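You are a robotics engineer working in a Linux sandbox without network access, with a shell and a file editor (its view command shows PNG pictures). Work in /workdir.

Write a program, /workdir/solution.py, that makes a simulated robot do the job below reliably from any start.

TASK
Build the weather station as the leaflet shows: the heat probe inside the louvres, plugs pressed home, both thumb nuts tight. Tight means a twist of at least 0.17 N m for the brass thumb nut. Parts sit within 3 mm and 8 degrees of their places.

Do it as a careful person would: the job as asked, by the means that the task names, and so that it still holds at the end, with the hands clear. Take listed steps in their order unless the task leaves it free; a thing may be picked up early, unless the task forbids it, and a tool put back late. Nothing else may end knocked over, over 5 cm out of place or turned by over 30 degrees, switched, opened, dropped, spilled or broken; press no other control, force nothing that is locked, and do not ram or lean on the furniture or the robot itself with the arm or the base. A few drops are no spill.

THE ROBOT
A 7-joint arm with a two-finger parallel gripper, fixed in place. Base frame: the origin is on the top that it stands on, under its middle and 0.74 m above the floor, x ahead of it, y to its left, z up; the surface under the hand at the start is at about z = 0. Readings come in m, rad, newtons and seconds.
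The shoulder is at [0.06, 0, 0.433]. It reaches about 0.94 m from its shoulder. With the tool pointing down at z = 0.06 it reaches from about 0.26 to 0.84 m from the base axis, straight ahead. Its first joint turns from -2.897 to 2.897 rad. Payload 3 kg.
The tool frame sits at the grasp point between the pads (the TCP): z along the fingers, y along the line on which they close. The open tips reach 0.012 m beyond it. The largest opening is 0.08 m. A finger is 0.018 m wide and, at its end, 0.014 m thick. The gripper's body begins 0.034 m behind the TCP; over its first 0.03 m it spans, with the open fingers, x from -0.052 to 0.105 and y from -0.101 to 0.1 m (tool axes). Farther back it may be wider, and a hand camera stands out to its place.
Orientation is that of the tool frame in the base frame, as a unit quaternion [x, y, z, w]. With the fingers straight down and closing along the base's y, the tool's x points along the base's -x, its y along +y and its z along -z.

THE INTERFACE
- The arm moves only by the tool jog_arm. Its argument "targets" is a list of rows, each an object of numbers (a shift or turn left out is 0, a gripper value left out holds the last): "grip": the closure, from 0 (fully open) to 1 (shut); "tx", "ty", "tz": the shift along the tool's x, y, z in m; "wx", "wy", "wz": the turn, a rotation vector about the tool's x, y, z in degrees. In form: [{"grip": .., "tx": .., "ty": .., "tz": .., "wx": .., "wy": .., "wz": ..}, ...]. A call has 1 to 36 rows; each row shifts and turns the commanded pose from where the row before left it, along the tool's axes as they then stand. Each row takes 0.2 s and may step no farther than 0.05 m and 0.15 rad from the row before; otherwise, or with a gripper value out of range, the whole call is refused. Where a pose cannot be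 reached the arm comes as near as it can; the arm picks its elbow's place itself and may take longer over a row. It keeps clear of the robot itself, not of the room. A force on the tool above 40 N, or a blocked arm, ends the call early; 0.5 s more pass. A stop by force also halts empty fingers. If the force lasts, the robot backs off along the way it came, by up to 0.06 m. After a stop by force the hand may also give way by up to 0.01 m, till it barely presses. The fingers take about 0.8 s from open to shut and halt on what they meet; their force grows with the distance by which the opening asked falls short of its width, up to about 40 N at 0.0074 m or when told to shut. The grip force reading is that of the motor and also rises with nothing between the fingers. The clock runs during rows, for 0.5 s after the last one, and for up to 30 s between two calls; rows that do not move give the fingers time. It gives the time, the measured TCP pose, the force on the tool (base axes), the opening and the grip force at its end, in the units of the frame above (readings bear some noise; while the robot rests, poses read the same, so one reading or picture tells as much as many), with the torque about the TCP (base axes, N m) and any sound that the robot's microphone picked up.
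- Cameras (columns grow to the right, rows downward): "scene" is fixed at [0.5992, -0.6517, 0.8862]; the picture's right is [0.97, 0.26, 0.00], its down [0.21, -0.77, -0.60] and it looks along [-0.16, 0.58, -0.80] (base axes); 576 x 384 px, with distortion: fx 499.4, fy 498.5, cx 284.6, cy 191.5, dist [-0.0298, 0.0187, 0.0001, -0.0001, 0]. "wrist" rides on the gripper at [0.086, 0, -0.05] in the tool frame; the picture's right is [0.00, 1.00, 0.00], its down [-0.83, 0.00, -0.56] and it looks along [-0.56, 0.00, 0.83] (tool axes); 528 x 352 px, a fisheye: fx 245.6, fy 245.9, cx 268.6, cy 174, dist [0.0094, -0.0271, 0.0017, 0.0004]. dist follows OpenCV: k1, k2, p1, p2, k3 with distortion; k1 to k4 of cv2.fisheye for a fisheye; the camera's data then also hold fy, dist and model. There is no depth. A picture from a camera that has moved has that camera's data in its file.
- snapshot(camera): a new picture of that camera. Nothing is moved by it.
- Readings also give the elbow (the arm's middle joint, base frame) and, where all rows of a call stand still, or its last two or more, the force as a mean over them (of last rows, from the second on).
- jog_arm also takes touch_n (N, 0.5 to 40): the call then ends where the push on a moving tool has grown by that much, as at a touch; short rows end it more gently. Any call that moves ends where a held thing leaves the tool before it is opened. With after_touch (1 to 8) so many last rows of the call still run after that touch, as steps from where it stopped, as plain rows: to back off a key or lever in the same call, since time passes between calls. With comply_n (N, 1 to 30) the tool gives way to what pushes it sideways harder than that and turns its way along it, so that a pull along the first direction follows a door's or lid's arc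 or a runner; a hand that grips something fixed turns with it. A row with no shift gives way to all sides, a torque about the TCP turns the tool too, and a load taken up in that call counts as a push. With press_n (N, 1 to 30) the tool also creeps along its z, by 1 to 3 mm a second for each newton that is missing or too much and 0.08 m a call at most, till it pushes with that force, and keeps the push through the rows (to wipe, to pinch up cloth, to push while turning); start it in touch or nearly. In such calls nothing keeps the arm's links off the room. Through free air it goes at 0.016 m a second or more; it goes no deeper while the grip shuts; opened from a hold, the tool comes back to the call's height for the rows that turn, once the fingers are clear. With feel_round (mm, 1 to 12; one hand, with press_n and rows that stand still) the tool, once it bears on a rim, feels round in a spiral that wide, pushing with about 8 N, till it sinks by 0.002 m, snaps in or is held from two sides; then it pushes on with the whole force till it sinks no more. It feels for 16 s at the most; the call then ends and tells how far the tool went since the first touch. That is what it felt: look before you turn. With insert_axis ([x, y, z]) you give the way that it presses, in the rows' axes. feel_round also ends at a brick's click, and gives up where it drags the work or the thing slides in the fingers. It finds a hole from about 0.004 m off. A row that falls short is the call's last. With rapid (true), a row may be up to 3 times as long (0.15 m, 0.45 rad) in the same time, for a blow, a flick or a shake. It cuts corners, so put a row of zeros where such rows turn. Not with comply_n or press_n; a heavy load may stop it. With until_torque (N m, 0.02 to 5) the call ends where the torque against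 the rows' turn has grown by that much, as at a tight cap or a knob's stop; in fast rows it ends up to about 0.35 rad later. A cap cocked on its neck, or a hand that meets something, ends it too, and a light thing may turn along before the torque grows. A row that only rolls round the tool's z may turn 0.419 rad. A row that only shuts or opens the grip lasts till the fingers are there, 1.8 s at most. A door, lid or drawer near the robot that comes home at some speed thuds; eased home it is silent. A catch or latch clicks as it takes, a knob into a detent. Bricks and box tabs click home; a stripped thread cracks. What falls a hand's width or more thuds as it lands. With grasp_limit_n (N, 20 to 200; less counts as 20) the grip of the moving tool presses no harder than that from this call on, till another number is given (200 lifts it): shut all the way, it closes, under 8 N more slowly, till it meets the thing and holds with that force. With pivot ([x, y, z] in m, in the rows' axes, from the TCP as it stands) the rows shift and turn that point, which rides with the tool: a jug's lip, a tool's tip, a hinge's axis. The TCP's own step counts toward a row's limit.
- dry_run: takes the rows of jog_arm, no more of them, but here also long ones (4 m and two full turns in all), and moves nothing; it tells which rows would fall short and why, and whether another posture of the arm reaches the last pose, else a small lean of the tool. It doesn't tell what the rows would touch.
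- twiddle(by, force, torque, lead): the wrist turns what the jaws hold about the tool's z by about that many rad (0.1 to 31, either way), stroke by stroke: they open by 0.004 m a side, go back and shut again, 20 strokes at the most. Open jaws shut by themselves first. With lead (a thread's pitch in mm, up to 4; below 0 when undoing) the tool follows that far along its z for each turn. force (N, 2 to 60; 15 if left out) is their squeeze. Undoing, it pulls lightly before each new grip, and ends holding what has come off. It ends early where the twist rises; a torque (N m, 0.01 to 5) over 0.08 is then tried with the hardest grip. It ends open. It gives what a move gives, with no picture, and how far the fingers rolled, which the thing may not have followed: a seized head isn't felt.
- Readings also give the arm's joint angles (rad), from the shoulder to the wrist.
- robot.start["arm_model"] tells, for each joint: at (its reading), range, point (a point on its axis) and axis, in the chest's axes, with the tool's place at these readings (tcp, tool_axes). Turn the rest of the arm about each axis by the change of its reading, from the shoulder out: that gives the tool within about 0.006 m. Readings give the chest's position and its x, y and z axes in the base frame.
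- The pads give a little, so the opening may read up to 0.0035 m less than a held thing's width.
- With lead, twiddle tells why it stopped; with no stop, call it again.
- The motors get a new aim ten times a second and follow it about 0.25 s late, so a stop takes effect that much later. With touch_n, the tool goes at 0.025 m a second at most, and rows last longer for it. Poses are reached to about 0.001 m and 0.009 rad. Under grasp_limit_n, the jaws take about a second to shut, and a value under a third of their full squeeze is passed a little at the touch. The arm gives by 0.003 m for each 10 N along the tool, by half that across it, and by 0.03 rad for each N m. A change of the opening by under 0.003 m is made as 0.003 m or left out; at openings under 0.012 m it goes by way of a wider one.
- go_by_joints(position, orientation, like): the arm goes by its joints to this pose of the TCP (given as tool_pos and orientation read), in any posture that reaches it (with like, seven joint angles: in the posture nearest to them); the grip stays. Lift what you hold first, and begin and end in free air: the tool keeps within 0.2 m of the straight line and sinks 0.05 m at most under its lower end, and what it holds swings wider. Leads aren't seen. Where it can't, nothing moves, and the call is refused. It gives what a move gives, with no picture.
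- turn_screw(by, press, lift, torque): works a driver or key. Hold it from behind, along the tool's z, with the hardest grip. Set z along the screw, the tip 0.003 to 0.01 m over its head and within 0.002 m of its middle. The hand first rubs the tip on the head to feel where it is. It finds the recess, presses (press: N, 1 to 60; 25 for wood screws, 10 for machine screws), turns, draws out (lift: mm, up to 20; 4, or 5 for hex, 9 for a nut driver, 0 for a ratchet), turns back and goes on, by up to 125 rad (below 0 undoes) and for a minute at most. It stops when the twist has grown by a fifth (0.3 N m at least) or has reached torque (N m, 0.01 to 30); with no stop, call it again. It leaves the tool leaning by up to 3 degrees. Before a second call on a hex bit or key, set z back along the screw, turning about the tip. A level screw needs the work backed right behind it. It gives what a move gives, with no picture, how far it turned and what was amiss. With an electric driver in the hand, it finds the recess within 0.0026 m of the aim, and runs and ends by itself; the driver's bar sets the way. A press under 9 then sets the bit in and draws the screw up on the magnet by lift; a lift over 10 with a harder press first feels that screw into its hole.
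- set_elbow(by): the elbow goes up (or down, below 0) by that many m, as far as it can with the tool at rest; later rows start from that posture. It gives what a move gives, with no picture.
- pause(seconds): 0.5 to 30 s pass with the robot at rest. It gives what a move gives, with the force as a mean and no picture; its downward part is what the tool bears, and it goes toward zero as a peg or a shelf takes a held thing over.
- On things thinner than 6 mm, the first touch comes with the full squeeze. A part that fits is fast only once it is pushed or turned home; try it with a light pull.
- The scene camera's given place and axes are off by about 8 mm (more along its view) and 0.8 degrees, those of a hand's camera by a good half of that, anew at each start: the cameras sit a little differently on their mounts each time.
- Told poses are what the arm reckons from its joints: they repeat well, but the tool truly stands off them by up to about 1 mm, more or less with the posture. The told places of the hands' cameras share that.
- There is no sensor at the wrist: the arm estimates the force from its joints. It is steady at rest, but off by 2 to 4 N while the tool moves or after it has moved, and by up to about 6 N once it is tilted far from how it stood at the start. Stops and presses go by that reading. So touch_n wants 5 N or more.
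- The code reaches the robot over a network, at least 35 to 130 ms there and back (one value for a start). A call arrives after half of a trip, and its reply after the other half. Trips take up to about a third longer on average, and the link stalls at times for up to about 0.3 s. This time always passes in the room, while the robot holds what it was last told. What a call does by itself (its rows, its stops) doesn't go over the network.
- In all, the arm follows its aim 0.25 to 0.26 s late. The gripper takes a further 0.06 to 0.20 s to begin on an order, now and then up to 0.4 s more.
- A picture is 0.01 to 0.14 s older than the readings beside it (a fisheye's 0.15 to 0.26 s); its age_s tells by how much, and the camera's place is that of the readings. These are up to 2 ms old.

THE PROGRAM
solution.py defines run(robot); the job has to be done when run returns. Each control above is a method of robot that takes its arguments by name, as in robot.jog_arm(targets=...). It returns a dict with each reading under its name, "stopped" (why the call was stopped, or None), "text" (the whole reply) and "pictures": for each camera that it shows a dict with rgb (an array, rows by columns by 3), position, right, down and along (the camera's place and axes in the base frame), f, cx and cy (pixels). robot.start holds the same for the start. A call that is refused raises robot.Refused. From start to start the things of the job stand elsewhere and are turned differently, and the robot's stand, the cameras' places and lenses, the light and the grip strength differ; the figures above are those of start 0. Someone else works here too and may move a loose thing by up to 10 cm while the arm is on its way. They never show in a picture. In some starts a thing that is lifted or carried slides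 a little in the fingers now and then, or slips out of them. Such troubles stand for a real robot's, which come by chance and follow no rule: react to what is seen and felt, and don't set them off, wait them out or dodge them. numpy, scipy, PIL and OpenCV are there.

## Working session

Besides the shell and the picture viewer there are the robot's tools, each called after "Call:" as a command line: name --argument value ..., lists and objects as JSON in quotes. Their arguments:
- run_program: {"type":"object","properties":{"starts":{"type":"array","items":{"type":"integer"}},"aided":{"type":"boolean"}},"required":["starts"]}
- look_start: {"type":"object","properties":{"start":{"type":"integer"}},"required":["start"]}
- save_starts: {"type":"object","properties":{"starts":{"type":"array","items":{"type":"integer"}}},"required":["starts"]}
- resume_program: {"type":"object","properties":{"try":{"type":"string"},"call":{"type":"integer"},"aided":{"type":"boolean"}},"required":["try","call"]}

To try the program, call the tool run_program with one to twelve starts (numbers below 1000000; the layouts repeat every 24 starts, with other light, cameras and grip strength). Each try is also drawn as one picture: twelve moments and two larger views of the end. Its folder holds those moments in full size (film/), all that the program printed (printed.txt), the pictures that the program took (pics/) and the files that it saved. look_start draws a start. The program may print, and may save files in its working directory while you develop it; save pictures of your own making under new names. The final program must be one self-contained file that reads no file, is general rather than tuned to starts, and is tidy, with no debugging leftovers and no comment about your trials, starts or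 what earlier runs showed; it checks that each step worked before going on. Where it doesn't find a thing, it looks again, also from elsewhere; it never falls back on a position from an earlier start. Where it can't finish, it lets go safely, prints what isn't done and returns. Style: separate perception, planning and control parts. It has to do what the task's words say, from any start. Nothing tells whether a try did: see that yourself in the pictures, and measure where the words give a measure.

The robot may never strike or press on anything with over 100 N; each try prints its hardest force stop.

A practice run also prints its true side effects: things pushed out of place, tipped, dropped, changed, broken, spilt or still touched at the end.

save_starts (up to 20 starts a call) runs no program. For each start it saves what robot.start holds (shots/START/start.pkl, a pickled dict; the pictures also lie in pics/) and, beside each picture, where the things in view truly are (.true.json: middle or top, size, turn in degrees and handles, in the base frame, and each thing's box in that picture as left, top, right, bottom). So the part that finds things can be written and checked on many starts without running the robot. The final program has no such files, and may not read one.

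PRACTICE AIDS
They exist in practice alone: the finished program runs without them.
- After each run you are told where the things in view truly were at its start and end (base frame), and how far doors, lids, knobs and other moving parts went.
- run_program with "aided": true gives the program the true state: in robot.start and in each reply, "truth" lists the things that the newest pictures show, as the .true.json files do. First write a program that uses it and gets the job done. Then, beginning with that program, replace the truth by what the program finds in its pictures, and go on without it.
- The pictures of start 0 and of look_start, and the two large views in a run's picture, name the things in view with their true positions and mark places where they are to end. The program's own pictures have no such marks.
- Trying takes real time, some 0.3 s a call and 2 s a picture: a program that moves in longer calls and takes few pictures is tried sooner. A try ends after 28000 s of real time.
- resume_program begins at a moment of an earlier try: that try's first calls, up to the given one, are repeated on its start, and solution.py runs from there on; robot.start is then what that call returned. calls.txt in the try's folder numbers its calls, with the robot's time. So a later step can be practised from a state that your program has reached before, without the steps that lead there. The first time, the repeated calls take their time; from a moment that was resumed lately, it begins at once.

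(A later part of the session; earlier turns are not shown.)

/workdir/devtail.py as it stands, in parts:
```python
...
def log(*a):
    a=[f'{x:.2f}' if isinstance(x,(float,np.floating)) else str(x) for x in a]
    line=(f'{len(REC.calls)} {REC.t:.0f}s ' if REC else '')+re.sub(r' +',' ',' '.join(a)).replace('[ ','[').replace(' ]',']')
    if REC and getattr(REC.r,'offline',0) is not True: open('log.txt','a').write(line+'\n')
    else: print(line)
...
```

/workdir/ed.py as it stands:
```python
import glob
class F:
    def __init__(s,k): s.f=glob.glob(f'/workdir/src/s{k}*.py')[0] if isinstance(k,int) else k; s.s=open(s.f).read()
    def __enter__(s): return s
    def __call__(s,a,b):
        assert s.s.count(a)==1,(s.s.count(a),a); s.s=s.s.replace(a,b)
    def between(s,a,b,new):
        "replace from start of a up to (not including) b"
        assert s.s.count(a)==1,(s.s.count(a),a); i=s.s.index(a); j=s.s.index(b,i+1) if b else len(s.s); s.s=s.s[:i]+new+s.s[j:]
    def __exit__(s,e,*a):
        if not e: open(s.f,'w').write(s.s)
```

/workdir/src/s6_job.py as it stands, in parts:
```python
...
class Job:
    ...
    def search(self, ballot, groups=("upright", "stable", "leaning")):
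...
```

Call:
run_program --starts '[1,2,4,7]' --aided true

```text
start 1: the program ran to its end; ended at 200 s after 116 calls; force stops 0; side effects: none; picture: runs/015_start1/film.png
truly, at the start (base frame, m): purple cell pack middle [0.703, 0.146, 0.016], turned 60.0 degrees; screen louvre middle [0.197, 0.205, 0.014], turned 0.0 degrees; screen louvre middle [0.197, 0.3, 0.014], turned 0.0 degrees; screen louvre middle [0.151, 0.476, 0.009], turned -161.0 degrees; screen louvre middle [0.31, 0.136, 0.011], turned 72.0 degrees; screen louvre middle [0.309, 0.368, 0.014], turned 90.0 degrees; screen roof middle [0.42, 0.41, 0.021], turned 0.0 degrees; cup wheel middle [0.747, 0.388, 0.022], turned 146.0 degrees; wind vane middle [0.657, 0.374, 0.022], turned 90.0 degrees; heat probe middle [0.625, 0.195, 0.039], turned 0.0 degrees; smoke sniffer middle [0.582, 0.117, 0.013], turned 105.0 degrees; logger board middle [0.63, 0.275, 0.019], turned 0.0 degrees; radio module middle [0.622, 0.327, 0.014], turned 76.0 degrees; brass thumb nut middle [0.492, 0.142, 0.008], turned 46.0 degrees; brass thumb nut middle [0.444, 0.056, 0.007], turned 156.0 degrees; cross arm middle [0.56, 0.41, 0.037], turned 0.0 degrees
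truly, at the end (base frame, m): purple cell pack middle [0.703, 0.145, 0.016], turned 61.0 degrees; screen louvre middle [0.197, 0.205, 0.014], turned 0.0 degrees; screen louvre middle [0.197, 0.3, 0.014], turned 0.0 degrees; screen louvre middle [0.151, 0.476, 0.009], turned -161.0 degrees; screen louvre middle [0.31, 0.136, 0.011], turned 72.0 degrees; screen louvre middle [0.309, 0.368, 0.014], turned 90.0 degrees; screen roof middle [0.42, 0.41, 0.021], turned 0.0 degrees; cup wheel middle [0.747, 0.388, 0.022], turned 146.0 degrees; wind vane middle [0.657, 0.374, 0.022], turned 90.0 degrees; heat probe middle [0.432, 0.285, 0.049], turned 46.0 degrees; smoke sniffer middle [0.432, 0.242, 0.03], turned 145.0 degrees; logger board middle [0.478, 0.168, 0.019], turned 137.0 degrees; radio module middle [0.622, 0.327, 0.014], turned 76.0 degrees; brass thumb nut middle [0.492, 0.141, 0.008], turned 48.0 degrees; brass thumb nut middle [0.444, 0.056, 0.007], turned 156.0 degrees; cross arm middle [0.56, 0.41, 0.037], turned 0.0 degrees

start 2: the program ran to its end; ended at 1532 s after 1031 calls; force stops 0; side effects: none; picture: runs/015_start2/film.png
truly, at the start (base frame, m): purple cell pack middle [0.6, 0.078, 0.011], turned -73.0 degrees; screen louvre middle [0.197, 0.205, 0.014], turned 0.0 degrees; screen louvre middle [0.197, 0.3, 0.014], turned 0.0 degrees; screen louvre middle [0.197, 0.395, 0.014], turned 0.0 degrees; screen louvre middle [0.309, 0.23, 0.014], turned 90.0 degrees; screen louvre middle [0.299, 0.392, 0.014], turned -99.0 degrees; screen roof middle [0.42, 0.41, 0.021], turned 0.0 degrees; cup wheel middle [0.732, 0.386, 0.022], turned 37.0 degrees; wind vane middle [0.622, 0.354, 0.022], turned 114.0 degrees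; heat probe middle [0.625, 0.195, 0.039], turned 0.0 degrees; smoke sniffer middle [0.547, 0.087, 0.013], turned -6.0 degrees; logger board middle [0.63, 0.275, 0.019], turned 0.0 degrees; radio module middle [0.68, 0.239, 0.014], turned -148.0 degrees; brass thumb nut middle [0.391, 0.075, 0.007], turned 59.0 degrees; brass thumb nut middle [0.443, 0.195, 0.013], turned 30.0 degrees; cross arm middle [0.56, 0.41, 0.037], turned 0.0 degrees
truly, at the end (base frame, m): purple cell pack middle [0.544, 0.254, 0.027], turned 177.0 degrees; screen louvre middle [0.425, 0.284, 0.095], turned 176.0 degrees; screen louvre middle [0.424, 0.284, 0.065], turned -3.0 degrees; screen louvre middle [0.423, 0.284, 0.035], turned -3.0 degrees; screen louvre middle [0.424, 0.284, 0.08], turned -3.0 degrees; screen louvre middle [0.424, 0.284, 0.05], turned 177.0 degrees; screen roof middle [0.424, 0.285, 0.117], turned -3.0 degrees; cup wheel middle [0.375, 0.28, 0.182], turned -118.0 degrees; wind vane middle [0.474, 0.282, 0.182], turned -4.0 degrees; smoke sniffer middle [0.412, 0.221, 0.016], turned -151.0 degrees; logger board middle [0.503, 0.26, 0.03], turned -3.0 degrees; radio module middle [0.503, 0.26, 0.044], turned -3.0 degrees; brass thumb nut middle [0.388, 0.286, 0.125], turned 40.0 degrees; brass thumb nut middle [0.46, 0.282, 0.13], turned -19.0 degrees; cross arm middle [0.423, 0.285, 0.148], turned -3.0 degrees; stub aerial middle [0.502, 0.32, 0.059], turned -47.0 degrees

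start 4: the program ran to its end; ended at 289 s after 177 calls; force stops 0; side effects: ws radio is still touched; picture: runs/015_start4/film.png
truly, at the start (base frame, m): purple cell pack middle [0.512, -0.351, 0.011], turned 134.0 degrees; screen louvre middle [0.214, 0.076, 0.014], turned -45.0 degrees; screen louvre middle [0.3, 0.158, 0.014], turned -156.0 degrees; screen louvre middle [0.404, 0.239, 0.011], turned 44.0 degrees; screen louvre middle [0.296, 0.001, 0.014], turned -130.0 degrees; screen louvre middle [0.408, 0.112, 0.014], turned 45.0 degrees; screen roof middle [0.516, 0.064, 0.021], turned -45.0 degrees; cup wheel middle [0.735, -0.184, 0.022], turned -148.0 degrees; wind vane middle [0.647, -0.139, 0.022], turned 91.0 degrees; heat probe middle [0.509, -0.233, 0.039], turned -45.0 degrees; smoke sniffer middle [0.417, -0.13, 0.019], turned 68.0 degrees; logger board middle [0.569, -0.18, 0.019], turned -45.0 degrees; radio module middle [0.597, -0.24, 0.013], turned -134.0 degrees; brass thumb nut middle [0.569, -0.296, 0.013], turned -137.0 degrees; brass thumb nut middle [0.284, -0.139, 0.007], turned 156.0 degrees; cross arm middle [0.615, -0.035, 0.037], turned -45.0 degrees
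truly, at the end (base frame, m): purple cell pack middle [0.506, -0.138, 0.027], turned 134.0 degrees; screen louvre middle [0.214, 0.076, 0.014], turned -45.0 degrees; screen louvre middle [0.3, 0.158, 0.014], turned -156.0 degrees; screen louvre middle [0.404, 0.239, 0.011], turned 44.0 degrees; screen louvre middle [0.296, 0.001, 0.014], turned -130.0 degrees; screen louvre middle [0.408, 0.112, 0.014], turned 45.0 degrees; screen roof middle [0.516, 0.064, 0.021], turned -45.0 degrees; cup wheel middle [0.736, -0.184, 0.022], turned -147.0 degrees; wind vane middle [0.647, -0.139, 0.022], turned 91.0 degrees; heat probe middle [0.437, -0.034, 0.049], turned 45.0 degrees; smoke sniffer middle [0.407, -0.064, 0.03], turned 43.0 degrees; logger board middle [0.48, -0.105, 0.03], turned -45.0 degrees; radio module middle [0.596, -0.24, 0.048], turned -133.0 degrees; brass thumb nut middle [0.569, -0.296, 0.013], turned -136.0 degrees; brass thumb nut middle [0.284, -0.139, 0.007], turned 156.0 degrees; cross arm middle [0.615, -0.035, 0.037], turned -45.0 degrees

start 7: the program ran to its end; ended at 1608 s after 1047 calls; force stops 16, the hardest at 54 N; side effects: none; picture: runs/015_start7/film.png
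truly, at the start (base frame, m): purple cell pack middle [0.37, -0.317, 0.011], turned 164.0 degrees; screen louvre middle [0.21, -0.075, 0.008], turned -54.0 degrees; screen louvre middle [0.281, 0.144, 0.014], turned -45.0 degrees; screen louvre middle [0.347, 0.308, 0.011], turned 124.0 degrees; screen louvre middle [0.31, 0.015, 0.014], turned 45.0 degrees; screen louvre middle [0.42, 0.14, 0.014], turned 35.0 degrees; screen roof middle [0.516, 0.064, 0.021], turned -45.0 degrees; cup wheel middle [0.753, -0.232, 0.022], turned -132.0 degrees; wind vane middle [0.7, -0.103, 0.022], turned 48.0 degrees; heat probe middle [0.509, -0.233, 0.039], turned -45.0 degrees; smoke sniffer middle [0.631, -0.355, 0.019], turned 43.0 degrees; logger board middle [0.569, -0.18, 0.019], turned -45.0 degrees; radio module middle [0.558, -0.035, 0.014], turned -4.0 degrees; brass thumb nut middle [0.29, -0.172, 0.007], turned -167.0 degrees; brass thumb nut middle [0.383, -0.233, 0.007], turned 125.0 degrees; cross arm middle [0.615, -0.035, 0.037], turned -45.0 degrees
truly, at the end (base frame, m): purple cell pack middle [0.544, -0.156, 0.027], turned 146.0 degrees; screen louvre middle [0.456, -0.068, 0.08], turned -34.0 degrees; screen louvre middle [0.456, -0.068, 0.065], turned -34.0 degrees; screen louvre middle [0.456, -0.068, 0.035], turned -35.0 degrees; screen louvre middle [0.456, -0.069, 0.095], turned -34.0 degrees; screen louvre middle [0.456, -0.068, 0.05], turned -34.0 degrees; screen roof middle [0.456, -0.069, 0.117], turned -34.0 degrees; cup wheel middle [0.416, -0.034, 0.181], turned 87.0 degrees; wind vane middle [0.498, -0.097, 0.181], turned -34.0 degrees; smoke sniffer middle [0.432, -0.104, 0.03], turned 165.0 degrees; logger board middle [0.511,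 -0.129, 0.03], turned -34.0 degrees; radio module middle [0.511, -0.129, 0.043], turned 146.0 degrees; brass thumb nut middle [0.486, -0.088, 0.129], turned -86.0 degrees; brass thumb nut middle [0.426, -0.048, 0.124], turned 102.0 degrees; cross arm middle [0.456, -0.069, 0.148], turned -34.0 degrees; stub aerial middle [0.598, -0.038, 0.012], turned 26.0 degrees
```

```bash
cd /workdir; cat > lg.py <<'E'
"""lg.py RUN START [from_seat [to_seat]] : compact log"""
import sys,glob,re
r,s=map(int,sys.argv[1:3]); a=int(sys.argv[3]) if len(sys.argv)>3 else -1; b=int(sys.argv[4]) if len(sys.argv)>4 else (a if len(sys.argv)>3 else 99); cur=-1; out=''
for l in open(glob.glob(f'/workdir/runs/{r:03d}_*start{s}')[0]+'/log.txt'):
    l=l.rstrip(); m=re.search(r'===== (\d+)',l)
    if m: cur=int(m[1])
    if not a<=cur<=b or ' ~ ' in l: continue
    if m: out+='\n'+re.sub(r' real.*','',l); continue
    m=re.match(r'(\d+) \d+s +(step|creep2?|ease|pull|hover|feel) \[(\S+) (\S+) (\S+)\] F \[(\S+) (\S+) (\S+)\](.*)',l)
    if m: out+=f" {m[2][0] if m[2]=='step' else m[2]}{'('+m[3]+','+m[4]+')' if m[2] in('hover','creep','feel') else ''} {m[5]}/{float(m[8]):.0f}"+re.sub(r"[\[\]']|heard: ",'',m[9]).rstrip(); continue
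    l=re.sub(r'^(\d+) \d+s +',r'\1 ' if re.search('AB|SETB|after|host|touch',l) else '',l); l=re.sub(r'-?0\. ','0 ',l); l=re.sub(r'-?0\.\]','0]',l); l=re.sub(r'(base \S+ \[\S+ \S+ \S+) \S+ \S+',r'\1',l); l=re.sub(r'\b0\.','.',l)
    out+='; '+l.replace('released []','rel').strip()
print(out)
E
python lg.py 15 2 0 6; python lg.py 15 1 2; python lg.py 15 4 4
```

```text
25 40s ===== 0 smoke sniffer; plan 788 cost .88 w 19 open 31 head 90 pitch -10 at [0 0 17.]; 31 AB .84 [1. -.7 1.6 0 .4 0] T d=[.8 -.6 .1] yaw 4.2 tilt .5/0 foot -.0/0; C .84 [0 0 -.1 -.1 0 0] T d=[.8 -.6 .1] yaw -.7 tilt .4/0 foot -.1/0; shut 17.90 [.53 -1.13 .16]; lifted 17.90 [-.51 -1.47 -.64] None; held .00 [0 0 0 0 0 0]; base .68 [-1.1 -.2 .6 0]; held .00 [0 0 0 0 0 0]; base .67 [-.1 0 .1 0]; held .00 [0 0 0 0 0 0] hover(-0.6,-0.4) 13.4/-2 creep(-0.9,-0.2) 9.5/-0 stopped in row 3: the force on the tool changed by as much as was asked creep(-0.1,-0.) 9./1 stopped in row 2: the force on the tool changed by as much as was asked creep(-0.2,-0.1) 8.8/4 stopped in row 3: the force on the tool changed by as much as was asked s 8.7/4 s 8.6/7 s 8.5/10 s 8.5/13 s 8.4/18 s 8.4/21 s 8.4/24 s 8.3/27 s 8.2/29 ease 8.3/16; base .67 [.1 -.2 -.3 .1]; held .00 [0 0 0 0 0 0] hover(0.7,-0.1) 13.4/-2 creep(-0.2,0.7) 8.5/4 stopped in row 3: the force on the tool changed by as much as was asked creep(-0.2,0.2) 8.3/2 stopped in row 2: the force on the tool changed by as much as was asked creep(-0.1,0.2) 7.7/1 stopped in row 2: the force on the tool changed by as much as was asked feel(-0.7,-4.1) -0.1/8 the tool went since the first touch: -0.0005, -0.0046, -0.0078, stopped in row 8: it sank and bears again, or is held from two sides s -0.2/4 s -0.4/8 s -0.5/11 s -0.6/14 s -0.6/17 s -1.7/18 s -3.2/16 ease -3.2/10 pull -3./4 pull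 -2.9/1 pull -2.5/-1; rel; base .70 [.3 .4 .2 -.2]; 88 after [.1 -.53] [.2 -.1 .5 -1.2 -1.6 0] T d=[3.7 19.7 12.5] yaw 2.0 tilt .1/99 foot 16.4/2
88 161s ===== 1 heat probe; plan 215 cost 2.06 w 14 open 26 head 90 pitch 40 at [0 0 35.]; 92 AB .97 [.5 -.9 -.9 -.2 .1 0] T d=[.5 -1.1 -1.7] yaw .1 tilt .3/0 foot 6.0/7; C 1.09 [.8 -.2 .5 .4 -.3 0] T d=[1.3 -1.3 -1.1] yaw .2 tilt .2/0 foot 6.5/7; shut 13.10 [1.15 -.44 1.27]; lifted 13.10 [.4 -.66 -1.56] None; held .00 [0 0 0 0 0 0]; base .61 [-.3 .6 -1. 0]; held .00 [0 0 0 0 0 0]; base .59 [0 .1 -.1 0]; held .00 [0 0 0 0 0 0] hover(0.,-0.3) 13.3/0 creep(-0.2,0.4) 11.3/2 stopped in row 3: the force on the tool changed by as much as was asked creep(-0.2,0.4) 11.1/1 stopped in row 3: the force on the tool changed by as much as was asked creep(0.5,0.6) 10.9/-0 stopped in row 2: the force on the tool changed by as much as was asked s 10.8/3 s 9.5/3 s 8.7/5 s 7.4/3 s 5.6/1 s 3.8/2 s 2.9/1 s 2.4/2 s 2./6 s 1.8/9 s 1.7/13 s 1.2/14 snap ease 1.3/6; rel; base .60 [-.3 -.4 -.2 .1]; 131 after [.71 .53] [0 -.2 -.8 .4 .2 0] T d=[-1.7 -.1 -1.6] yaw .0 tilt .3/0 foot 16.0/17
131 227s ===== 2 logger board; plan 26 cost 1.25 w 52 open 58 head -0 pitch 10 at [0 0 15.]; 135 AB .92 [.6 .5 2.7 .2 .7 0] T d=[.5 0 -.4] yaw .3 tilt .6/0 foot 6.9/7; C .83 [0 0 0 -.2 .3 -.1] T d=[.5 0 -.4] yaw .2 tilt .9/0 foot 6.9/7; shut 51.10 [.78 -1.01 -.13]; lifted 51.10 [-.06 -.61 -1.04] None; held .00 [0 0 0 0 0 0]; base .58 [2.2 .5 .8 -.2]; held .00 [0 0 0 0 0 0]; base .60 [.1 -.1 0 .1]; held .00 [0 0 0 0 0 0] hover(0.6,0.) 10.9/-1 creep(1.3,0.2) 8.1/3 stopped in row 4: the force on the tool changed by as much as was asked creep(1.7,0.3) 7.8/3 stopped in row 3: the force on the tool changed by as much as was asked creep(1.7,0.1) 7.7/2 stopped in row 3: the force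 on the tool changed by as much as was asked s 7.7/3 s 7.6/8 s 7.5/13 s 7.5/15 s 7.4/17 s 7.4/20 s 7.3/22 s 7.2/25 s 6.9/28 ease 7.1/13; base .66 [-.1 0 -.2 .1]; held .00 [0 0 0 0 0 0] hover(0.5,0.2) 10.5/-1 creep(0.3,0.) 0.8/7 s 0.3/9 s 0.1/10 s -0./12 s -0.4/15 s -1.1/16 snap ease -1./10; rel; base .55 [.1 -.1 -.3 -.3]; 183 after [.64 .43] [-.1 0 1.4 .1 -.9 .4] T d=[.4 .1 -1.1] yaw -.2 tilt .1/0 foot 17.2/18
183 293s ===== 3 cell pack; plan 6 cost 3.13 w 44 open 56 head 180 pitch 20 at [0 0 20]; 187 AB 1.12 [-2. -.7 .3 0 2. .5] T d=[.8 -2.3 .3] yaw -.1 tilt 1.6/0 foot -.2/0; C 1.10 [-.1 -.1 -.5 -.6 -.3 .1] T d=[1. -2.3 -.3] yaw -.0 tilt 1.3/0 foot -.6/0; shut 43.50 [0 -1.53 -.67]; lifted 43.50 [.13 -.31 -1.08] None; held .00 [0 0 0 0 0 0]; base .60 [-1.4 -2.4 .4 .6]; held .00 [0 0 0 0 0 0]; base .61 [-.6 .1 -.1 -.3]; held .00 [0 0 0 0 0 0] hover(-0.,-0.2) 10.4/4 creep(-0.7,-0.1) 10.4/0 stopped in row 3: the force on the tool changed by as much as was asked creep(-0.8,-0.1) 10.3/0 stopped in row 3: the force on the tool changed by as much as was asked creep(-0.8,0.1) 10.6/0 stopped in row 2: the force on the tool changed by as much as was asked s 10.5/1 s 10.4/4 s 10.2/6 s 10.1/8 s 10.1/11 s 10./13 s 9.9/18 s 9.7/20 s 9.4/22 s 9.2/24 s 2.3/12 s 2.2/13 s 2.2/16 s 2.1/18 s 2.1/21 s 2.1/23 s 2./25 s 2./30 ease 2.1/16; base .63 [.2 -.2 .4 -.2]; held .00 [0 0 0 0 0 0] hover(-0.,-0.2) 10.1/0 creep(-0.,-0.1) 9.1/-1 stopped in row 2: the force on the tool changed by as much as was asked creep(0.4,0.2) 9./1 stopped in row 3: the force on the tool changed by as much as was asked creep(-0.2,-0.) 8.9/2 stopped in row 2: the force on the tool changed by as much as was asked feel(-1.6,0.3) 2.2/7 the tool went since the first touch: -0.0015, 0.0003, -0.0067, stopped in row 8: it sank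 and bears again, or is held from two sides s 2.1/2 s 2./4 s 1.9/9 s 1.8/12 s 1.8/14 s 1.7/16 s 1.8/19 s 1.8/20 s 1.7/23 s 1.7/25 s 1.6/30 ease 1.8/16 pull 1.9/14 pull 1.9/11 pull 2./6; rel; base .51 [.5 -1. -.2 -.3]; 258 after [.62 .46] [-.2 -.4 -.5 -.6 -.2 .5] T d=[-2. -1.8 -.3] yaw .5 tilt .1/0 foot 15.7/16
258 393s ===== 4 radio module; plan 12 cost 1.66 w 18 open 30 head -0 pitch 10 at [0 0 20]; 262 AB .98 [-1.5 -1.4 2.1 1.2 .2 -1.3] T d=[-1.4 -2.2 .5] yaw -.5 tilt .7/0 foot 6.6/6; C .93 [.1 -.1 -.5 -.1 -2.3 -.2] T d=[-1.3 -2.2 0] yaw -.7 tilt 2.2/0 foot 6.1/6; shut 17.00 [1.74 -1.26 .3]; lifted 17.00 [.76 -.46 -1.42] None; held .00 [0 0 0 0 0 0]; base .47 [2. 2.3 -.8 -.3]; 277 host .63 [.2 .4 .8 -.9 -.5 0]; held .00 [0 0 0 0 0 0]; base .51 [.1 .2 .7 .2]; 279 host .60 [.1 0 .2 -.7 -1.6 -.1]; held .00 [0 0 0 0 0 0] hover(-0.6,-0.5) 10.3/-2 creep(-0.5,0.5) 7.9/-0 stopped in row 2: the force on the tool changed by as much as was asked creep(-0.1,0.2) 6.2/1 stopped in row 3: the force on the tool changed by as much as was asked creep(-0.1,0.1) 5.8/1 stopped in row 3: the force on the tool changed by as much as was asked s 5.7/2 s 5.6/5 s 5.6/7 s 4.3/9 s 4.2/10 s 3.8/12 s 3.4/14 s 2.7/16 s -0.1/12 snap ease -0.1/7; rel; base .52 [0 -.1 .4 0]; 298 after [.64 -.1] [.4 -.3 1. .9 3.5 .2] T d=[.1 -.1 -1.] yaw -.6 tilt .0/3 foot 35.2/35
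298 447s ===== 5 screen louvre; plan 386 cost 1.64 w 56 open 68 head -0 pitch -0 at [0 0 14.]; 302 AB 1.14 [1.3 .4 -1.8 1.6 .8 .1] T d=[-.1 0 -.1] yaw -.0 tilt .2/0 foot 6.3/6; C 1.08 [0 0 -.1 -.1 0 0] T d=[-.1 0 -.2] yaw -.0 tilt .3/0 foot 6.2/6; shut 55.20 [1.82 -.75 1.55]; lifted 55.20 [.43 -1.48 -2.06] None; held .00 [0 0 0 0 0 0]; base .43 [.4 -.2 -.2 .3]; held .00 [0 0 0 0 0 0]; base .44 [0 -.1 -.3 -.1]; held .00 [0 0 0 0 0 0] hover(0.4,-0.4) 106.2/-1; shortfall 50.78 creep(0.3,-0.1) 50.7/-0; rel; base .55 [.5 0 -.2 0]; 326 after [.57 .75] [-2.3 -.2 4.8 -.4 -1.1 -.2] T d=[1.3 .3 -.3] yaw .5 tilt .1/0 foot 27.1/28
326 492s ===== 6 screen louvre; plan 268 cost 1.17 w 56 open 68 head -0 pitch -0 at [0 0 14.]; 330 AB 1.06 [.1 .2 -.8 -.3 .7 -.3] T d=[-2. -.3 -.1] yaw .1 tilt .3/0 foot 6.1/6; C .99 [.1 0 -.2 -.1 -.2 0] T d=[-2. -.2 -.3] yaw .1 tilt .1/0 foot 6.1/6; shut 55.20 [-.94 -.6 -.23]; lifted 55.20 [-.72 -1.38 -2.5] None; held .00 [0 0 0 0 0 0]; base .47 [-.7 0 .3 .1]; held .00 [0 0 0 0 0 0]; base .47 [.3 -.1 .3 -.1]; held .00 [0 0 0 0 0 0] hover(0.4,0.1) 90.5/-0; shortfall 35.31 creep(-0.7,0.4) 35.8/0; rel; base .62 [.5 0 -.9 -.1]; 354 after [.67 .81] [-.7 -.4 .4 -.8 0 .2] T d=[1.4 .4 -.6] yaw -.5 tilt .2/0 foot 41.8/43

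100 176s ===== 2 logger board; plan 12 cost 1.42 w 28 open 40 head -90 pitch 20 at [0 0 19.]; 104 AB .99 [1.8 -.7 3.6 .1 -.6 -.3] T d=[-1.7 -.7 -.5] yaw .1 tilt 1.1/0 foot 6.8/7; C .86 [-.1 0 -.2 .2 0 0] T d=[-1.6 -.7 -.7] yaw .1 tilt .9/0 foot 6.6/7; shut 27.20 [1.83 -.68 1.14]; lifted 27.20 [2.16 .27 -1.1] None; held .00 [0 0 0 0 0 0]; 116 SETBACK the move was stopped: stopped in row 26: the held thing left the tool; the commanded pose is now the measured one; END real 394 cpu 95

163 268s ===== 4 radio module; plan 8 cost 1.98 w 18 open 30 head -0 pitch 20 at [0 0 20]; 167 AB .72 [-1.2 -.6 .7 -1.2 -3.7 .8] T d=[-.2 .8 -.5] yaw -.2 tilt 34.3/38 foot 5.7/1; C .69 [-.1 .1 -.2 -.3 .6 .2] T d=[0 .9 -.6] yaw -.0 tilt 34.9/38 foot 5.6/1; shut 24.70 [-.57 1.8 .93]; lifted 24.70 [-.48 1.08 -.93] None; 177 SETBACK the grip missed; END real 498 cpu 96
```

```bash
cd /workdir && cat >> lg.py <<'E'
E
python - <<'E'
from ed import F
with F('/workdir/lg.py') as r:
    r('print(out)','''for x,y in ((r' stopped in row \\d+: the force on the tool changed by as much as was asked','!'),(r'; held .00 \\S+( 0\\]?)+',''),(r'(shut \\S+) \\[.*?\\]',r'\\1'),(r'; lifted.*?None',''),(r' the tool went since.*?(sides|;)',''),(r' yaw \\S+',''),(r' foot [-\\d./]+',''),(r'(-?\\d)\\.([ /,\\])])',r'\\1\\2'),(r'\\b0\\.(\\d)',r'.\\1'),(r'(AB \\S+ \\[.*?\\]) T.*?;',r'\\1;'),(r'(C \\S+) \\[.*?\\]',r'\\1')): out=re.sub(x,y,out)
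import os
if os.environ.get('B'): out=re.sub(r'; (base|\\d+ AB|C|rel|shut)[^;\\n]*?(?= hover|;)','',out)
print(out)''')
E
B=1 python lg.py 15 2 7 10;  python lg.py 15 2 11 12 | cut -c1-3800
```

```text
354 534s ===== 7 screen louvre; plan 176 cost 1.19 w 56 open 68 head -0 pitch -0 at [0 0 14] hover(-.3,.4) 76.2/-1; shortfall 21.27 creep(-.4,.4) 20.9/0; 382 after [.66 .77] [-.5 -.6 .5 -.3 .1 .2] T d=[1.1 .5 -.6] tilt .1/0
382 574s ===== 8 screen louvre; plan 72 cost 1.31 w 56 open 68 head -0 pitch -0 at [-18 0 14] hover(0,.4) 60.9/1; shortfall 10.86 creep(-1.6,0) 11.1/1; 410 after [.68 .75] [.1 0 -.1 0 -.3 .1] T d=[.9 .3 -.3] tilt .1/0
410 617s ===== 9 screen louvre; plan 42 cost 1.80 w 56 open 68 head -0 pitch -10 at [18 0 14] hover(-.3,.1) 46.2/0; shortfall .00 creep(-.9,.8) 1/1; 438 after [.65 -.01] [.2 0 .2 .1 .1 -.9] T d=[.4 .1 .1] tilt .1/0
438 666s ===== 10 screen roof; plan 10 cost 1.33 w 20 open 32 head 90 pitch 20 at [0 0 27] hover(-.1,-.1) 30.9/-1 creep(.9,.3) -.9/2; 464 after [.62 .48] [-.1 .4 -.5 -.4 -.3 -.3] T d=[-1 -1.5 1] tilt .1/0

464 703s ===== 11 thumb nut; plan 784 cost .93 w 25 open 37 head 30 pitch 0 at [0 0 16]; 468 AB 1.17 [.8 -.9 -.3 -2.3 -3.8 0]; C 1.24 T d=[.5 -.7 .1] tilt 1.2/0; shut 24.20; base .52 [.8 .6 -.6 0]; base .52 [.2 .2 -.5 0] hover(-.2,-.2) 16.4/-2 M .22 gap 24.20 creep(.3,0) 6.9/1 M .16 gap 23.90! creep(.3,0) 7/1 M .12 gap 23.90! creep(.3,0) 7/1 M .16 gap 23.90!; base .41 [.1 -.5 -.2 .4]; nut 0 6.73 T d=[-.1 -1.1 0] tilt .5/0; shut [-.6 .5 2.9] F [.3 -.1 -.6] M .04 gap 23.70; stroke [-.7 1.6 2.5] F [-4.2 -.4 10] M .20 gap 23.70; head -41.77; shut [-.7 .6 2.4] F [-.3 .7 .2] M .16 gap 23.90; stroke [-.5 1.5 2.4] F [-2.2 1.7 7.3] M .02 gap 23.90; head -42.28; shut [-1.2 -.1 2.1] F [.3 -.7 .5] M .07 gap 24.20; stroke [-1.1 2 2] F [-5.4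 4.1 8.6] M .01 gap 24.20; head -41.52; base .40 [-.6 .8 .1 -.1]; nut 3 5.95 T d=[-.6 -.3 .3] tilt .9/0; shut [.1 -.3 2] F [1.6 -.4 .3] M .10 gap 23.90; stroke [0 .6 1.7] F [-1.4 -2.9 9.4] M .04 gap 23.90; head -41.85; shut [.3 0 2.3] F [.3 -2.2 1.2] M .14 gap 23.90; stroke [.4 .5 2.1] F [-1.5 -2.3 7.8] M -.01 gap 23.90; head -41.96; shut [-.4 -.5 1.9] F [1.8 -.7 .6] M .15 gap 23.70; stroke [-.1 .7 1.8] F [-1.5 -3.1 8.3] M .27 gap 23.70; head -41.85; base .36 [-.2 0 0 0]; nut 6 5.11 T d=[-.9 -.3 .4] tilt .9/0; shut [.1 -.4 1.3] F [1.8 -1 -1.4] M .20 gap 23.70; stroke [.2 1 .9] F [1.6 1.5 6.8] M .05 gap 23.70; head -42.09; shut [-.1 -.4 .9] F [0 -1.3 -.7] M .18 gap 23.70; stroke [.1 1 .5] F [1.1 -.5 8.8] M .16 gap 23.70; head -42.24; shut [-.3 -.2 .8] F [-.6 -3.1 -.4] M .10 gap 23.90; stroke [-.2 1.1 .6] F [-1 -.1 7] M .11 gap 23.90; head -41.87; base .35 [.4 0 -.1 -.1]; nut 9 4.56 T d=[-.5 -.2 -.2] tilt .8/0; shut [-.1 -.1 .2] F [.7 -1 -.9] M .08 gap 23.90; stroke [0 .7 -.1] F [-.1 .6 5.8] M .06 gap 23.90; head -41.78; shut [-.3 -.2 .2] F [.2 .1 -1.8] M .02 gap 24.20; stroke [-.3 1 -.1] F [-1.7 .7 8.1] M .08 gap 24.20; head -42.15; shut [.3 .3 .3] F [.2 -2 .1] M .11 gap 23.90; stroke [.4 .3 .1] F [-2.1 -2.8 8.6] M -.07 gap 23.90; head -42.15; base .39 [0 .1 -.3 0]; nut 12 3.90 T d=[-.4 -.1 -.2] tilt .6/0; shut [-.4 -.4 -.5] F [.7 -1.4 .5] M .14 gap 23.70; stroke [-.3 1 -.8] F [-2.3 .6 7] M .09 gap 23.70; head -41.98; shut [0 .2 -.2] F [-.2 -.6 -1.3] M .03 gap 23.70; stroke [.1 .6 -.4] F [-2.8 -1.1 9.1] M .11 gap 23.70; head -42.13; shut [-.1 -.3 -.1] F [.2 -2.1 -.2] M .15 gap 23.70; stroke [0 .5 -.3] F [1 -.7 6.7] M .14 gap 23.70; head -41.62; base .43 [.1 -.1 .2 0]; nut 15 3.23 T d=[-.4 -.2 .4] tilt .6/0; shut [-.2 .1 -.4] F [.6 -1.3 -1.3] M .04 gap 23.70; stroke [-.1 1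 -1] F [-2 -2.4 7.2] M .03 gap 23.70; head -41.80; shut [-.4 -.1 -1] F [-.4 .1 -1.8] M .16 gap 23.90; stroke [-.2 1 -1.2] F [-.7 .5 6.5] M .06 gap 23.90; head -42.16; shut [-.2 -.2 -1.1] F [.6 -.5 -.9] M .06 gap 24.20; stroke [-.2 .9 -1.4] F [-3.5 -.6 7.1] M -.02 gap 24.20; head -41.91; base .40 [0 -.1 .4 0]; nut 18 2.15 T d=[-.3 -.3 -.3] tilt .9/0; shut [-.5 -.3 -1.4] F [-.9 .1 -1.3] M .01 gap 23.90; stroke [-.4 .9 -1.6] F [-5.8 1.2 11.7] M .09 gap 23.90; head -42.11; shut [-.5 -.1 -2.5] F [0 -1.1 1] M .07 gap 23.90; stroke [-.1 .8 -2.8] F [-2 1.7 6.5] M .15 gap 23.90; head -42.11; shut [-.6 -.3 -1.9] F [.7 -2 -1] M .14 gap 23.70; stroke [-.4 .9 -2] F [-1.9 .3 6.5] M -.07 gap 23.70; head -42.11; base .44 [0 .1 .2 -.2]; nut 21 1.37 T d=[-.3 0 .1] tilt .6/0; shut [-.6 -.8 -1.8] F [0 -1.5 .3] M .01 gap 23.70; stroke [-.6 .8 -2.3] F [-1.8 -1.8 9.2] M .09 gap 23.70; head -41.69; shut [.2 -.2 -2.7] F [.5 -2.3 -.2] M .14 gap 23.70; stroke [.2 -.2 -2.9] F [-.6 -1.6 7.6] M .01 gap 23.70; head -41.95; shut [.6 .4 -2.4] F [.4 -.7 -1] M .03 gap 23.90; stroke [.6 -.2 -2.9] F [.7 -3.7 6.5] M .13 gap 23.90; head -41.80; base .44 [.1 .2 .1 0]; nut 24 .58 T d=[-.2 .1 .4] tilt .9/0; shut [-.1 -.4 -4] F [-.7 -1.3 0] M .11 gap 24.20; stroke [0 .1 -4.2] F [-1.8 
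745 1112s ===== 12 thumb nut; plan 112 cost .92 w 25 open 37 head 30 pitch 0 at [0 0 16]; 749 AB 1.02 [.1 .3 -.6 1.2 -1.2 0]; C 1.15 T d=[-1.7 -.1 .3] tilt .5/0; shut 23.90; base .53 [.4 0 -.8 -.3]; base .49 [-.3 0 .3 0] hover(-.4,-.4) 15.8/-1 M .19 gap 23.90 creep(-.9,-.6) 6.4/-0 M .03 gap 23.70! creep(-.9,-.6) 6.4/0 M .02 gap 23.70! creep(-.9,-.6) 6.4/-0 M .01 gap 23.70!; base .38 [-.3 .1 -.4 .3]; nut 0 6.61 T d=[-.1 .6 -.7] tilt .3/0; twiddle [.5 -.7 3] F [-.6 -1.7 0] M .08 gap 38.20 ['fingers rolled: 1.396', 'strokes: 2']; head -38.56; base lost [.32 .11]; base .37 [-2.2 -2.8 1.1 1.8]; nut 1 7.69 T d=[-2.7 -1.8 2.5] tilt .6/0; twiddle [-.1 4.2 3.6] F [1.3 -1.4 -.1] M .24 gap 38.00 ['fingers rolled: 1.396', 'strokes: 2']; head -38.14; base .40 [1.3 .2 -.3 -.2]; nut 2 7.14 T d=[-1.9 -1 1.6] tilt .8/0; twiddle [-.6 3.8 3.9] F [.5 -1.7 -1.8] M .09 gap 38.20 ['fingers rolled: 1.396', 'strokes: 2']; head -38.30; base lost [.33 .14]; base .42 [.1 2.8 0 -1.6]; nut 3 5.67 T d=[-.7 .5 .2] tilt .7/0; twiddle [4.1 -5.1 1.8] F [7.5 -2.3 -2.4] M .23 gap 36.60 ['fingers rolled: 1.606', 'strokes: 3', 'stopped: the twist at the wrist rose to the torque asked for']; head -93.77; rel; base lost [.29 -.04]; base .54 [-5.2 -2 -.7 -3.2]; 810 after [.28 .54] [.1 .4 .2 -5.2 -2.8 0] T d=[-.2 1.4 -6.1] tilt .2/0
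```

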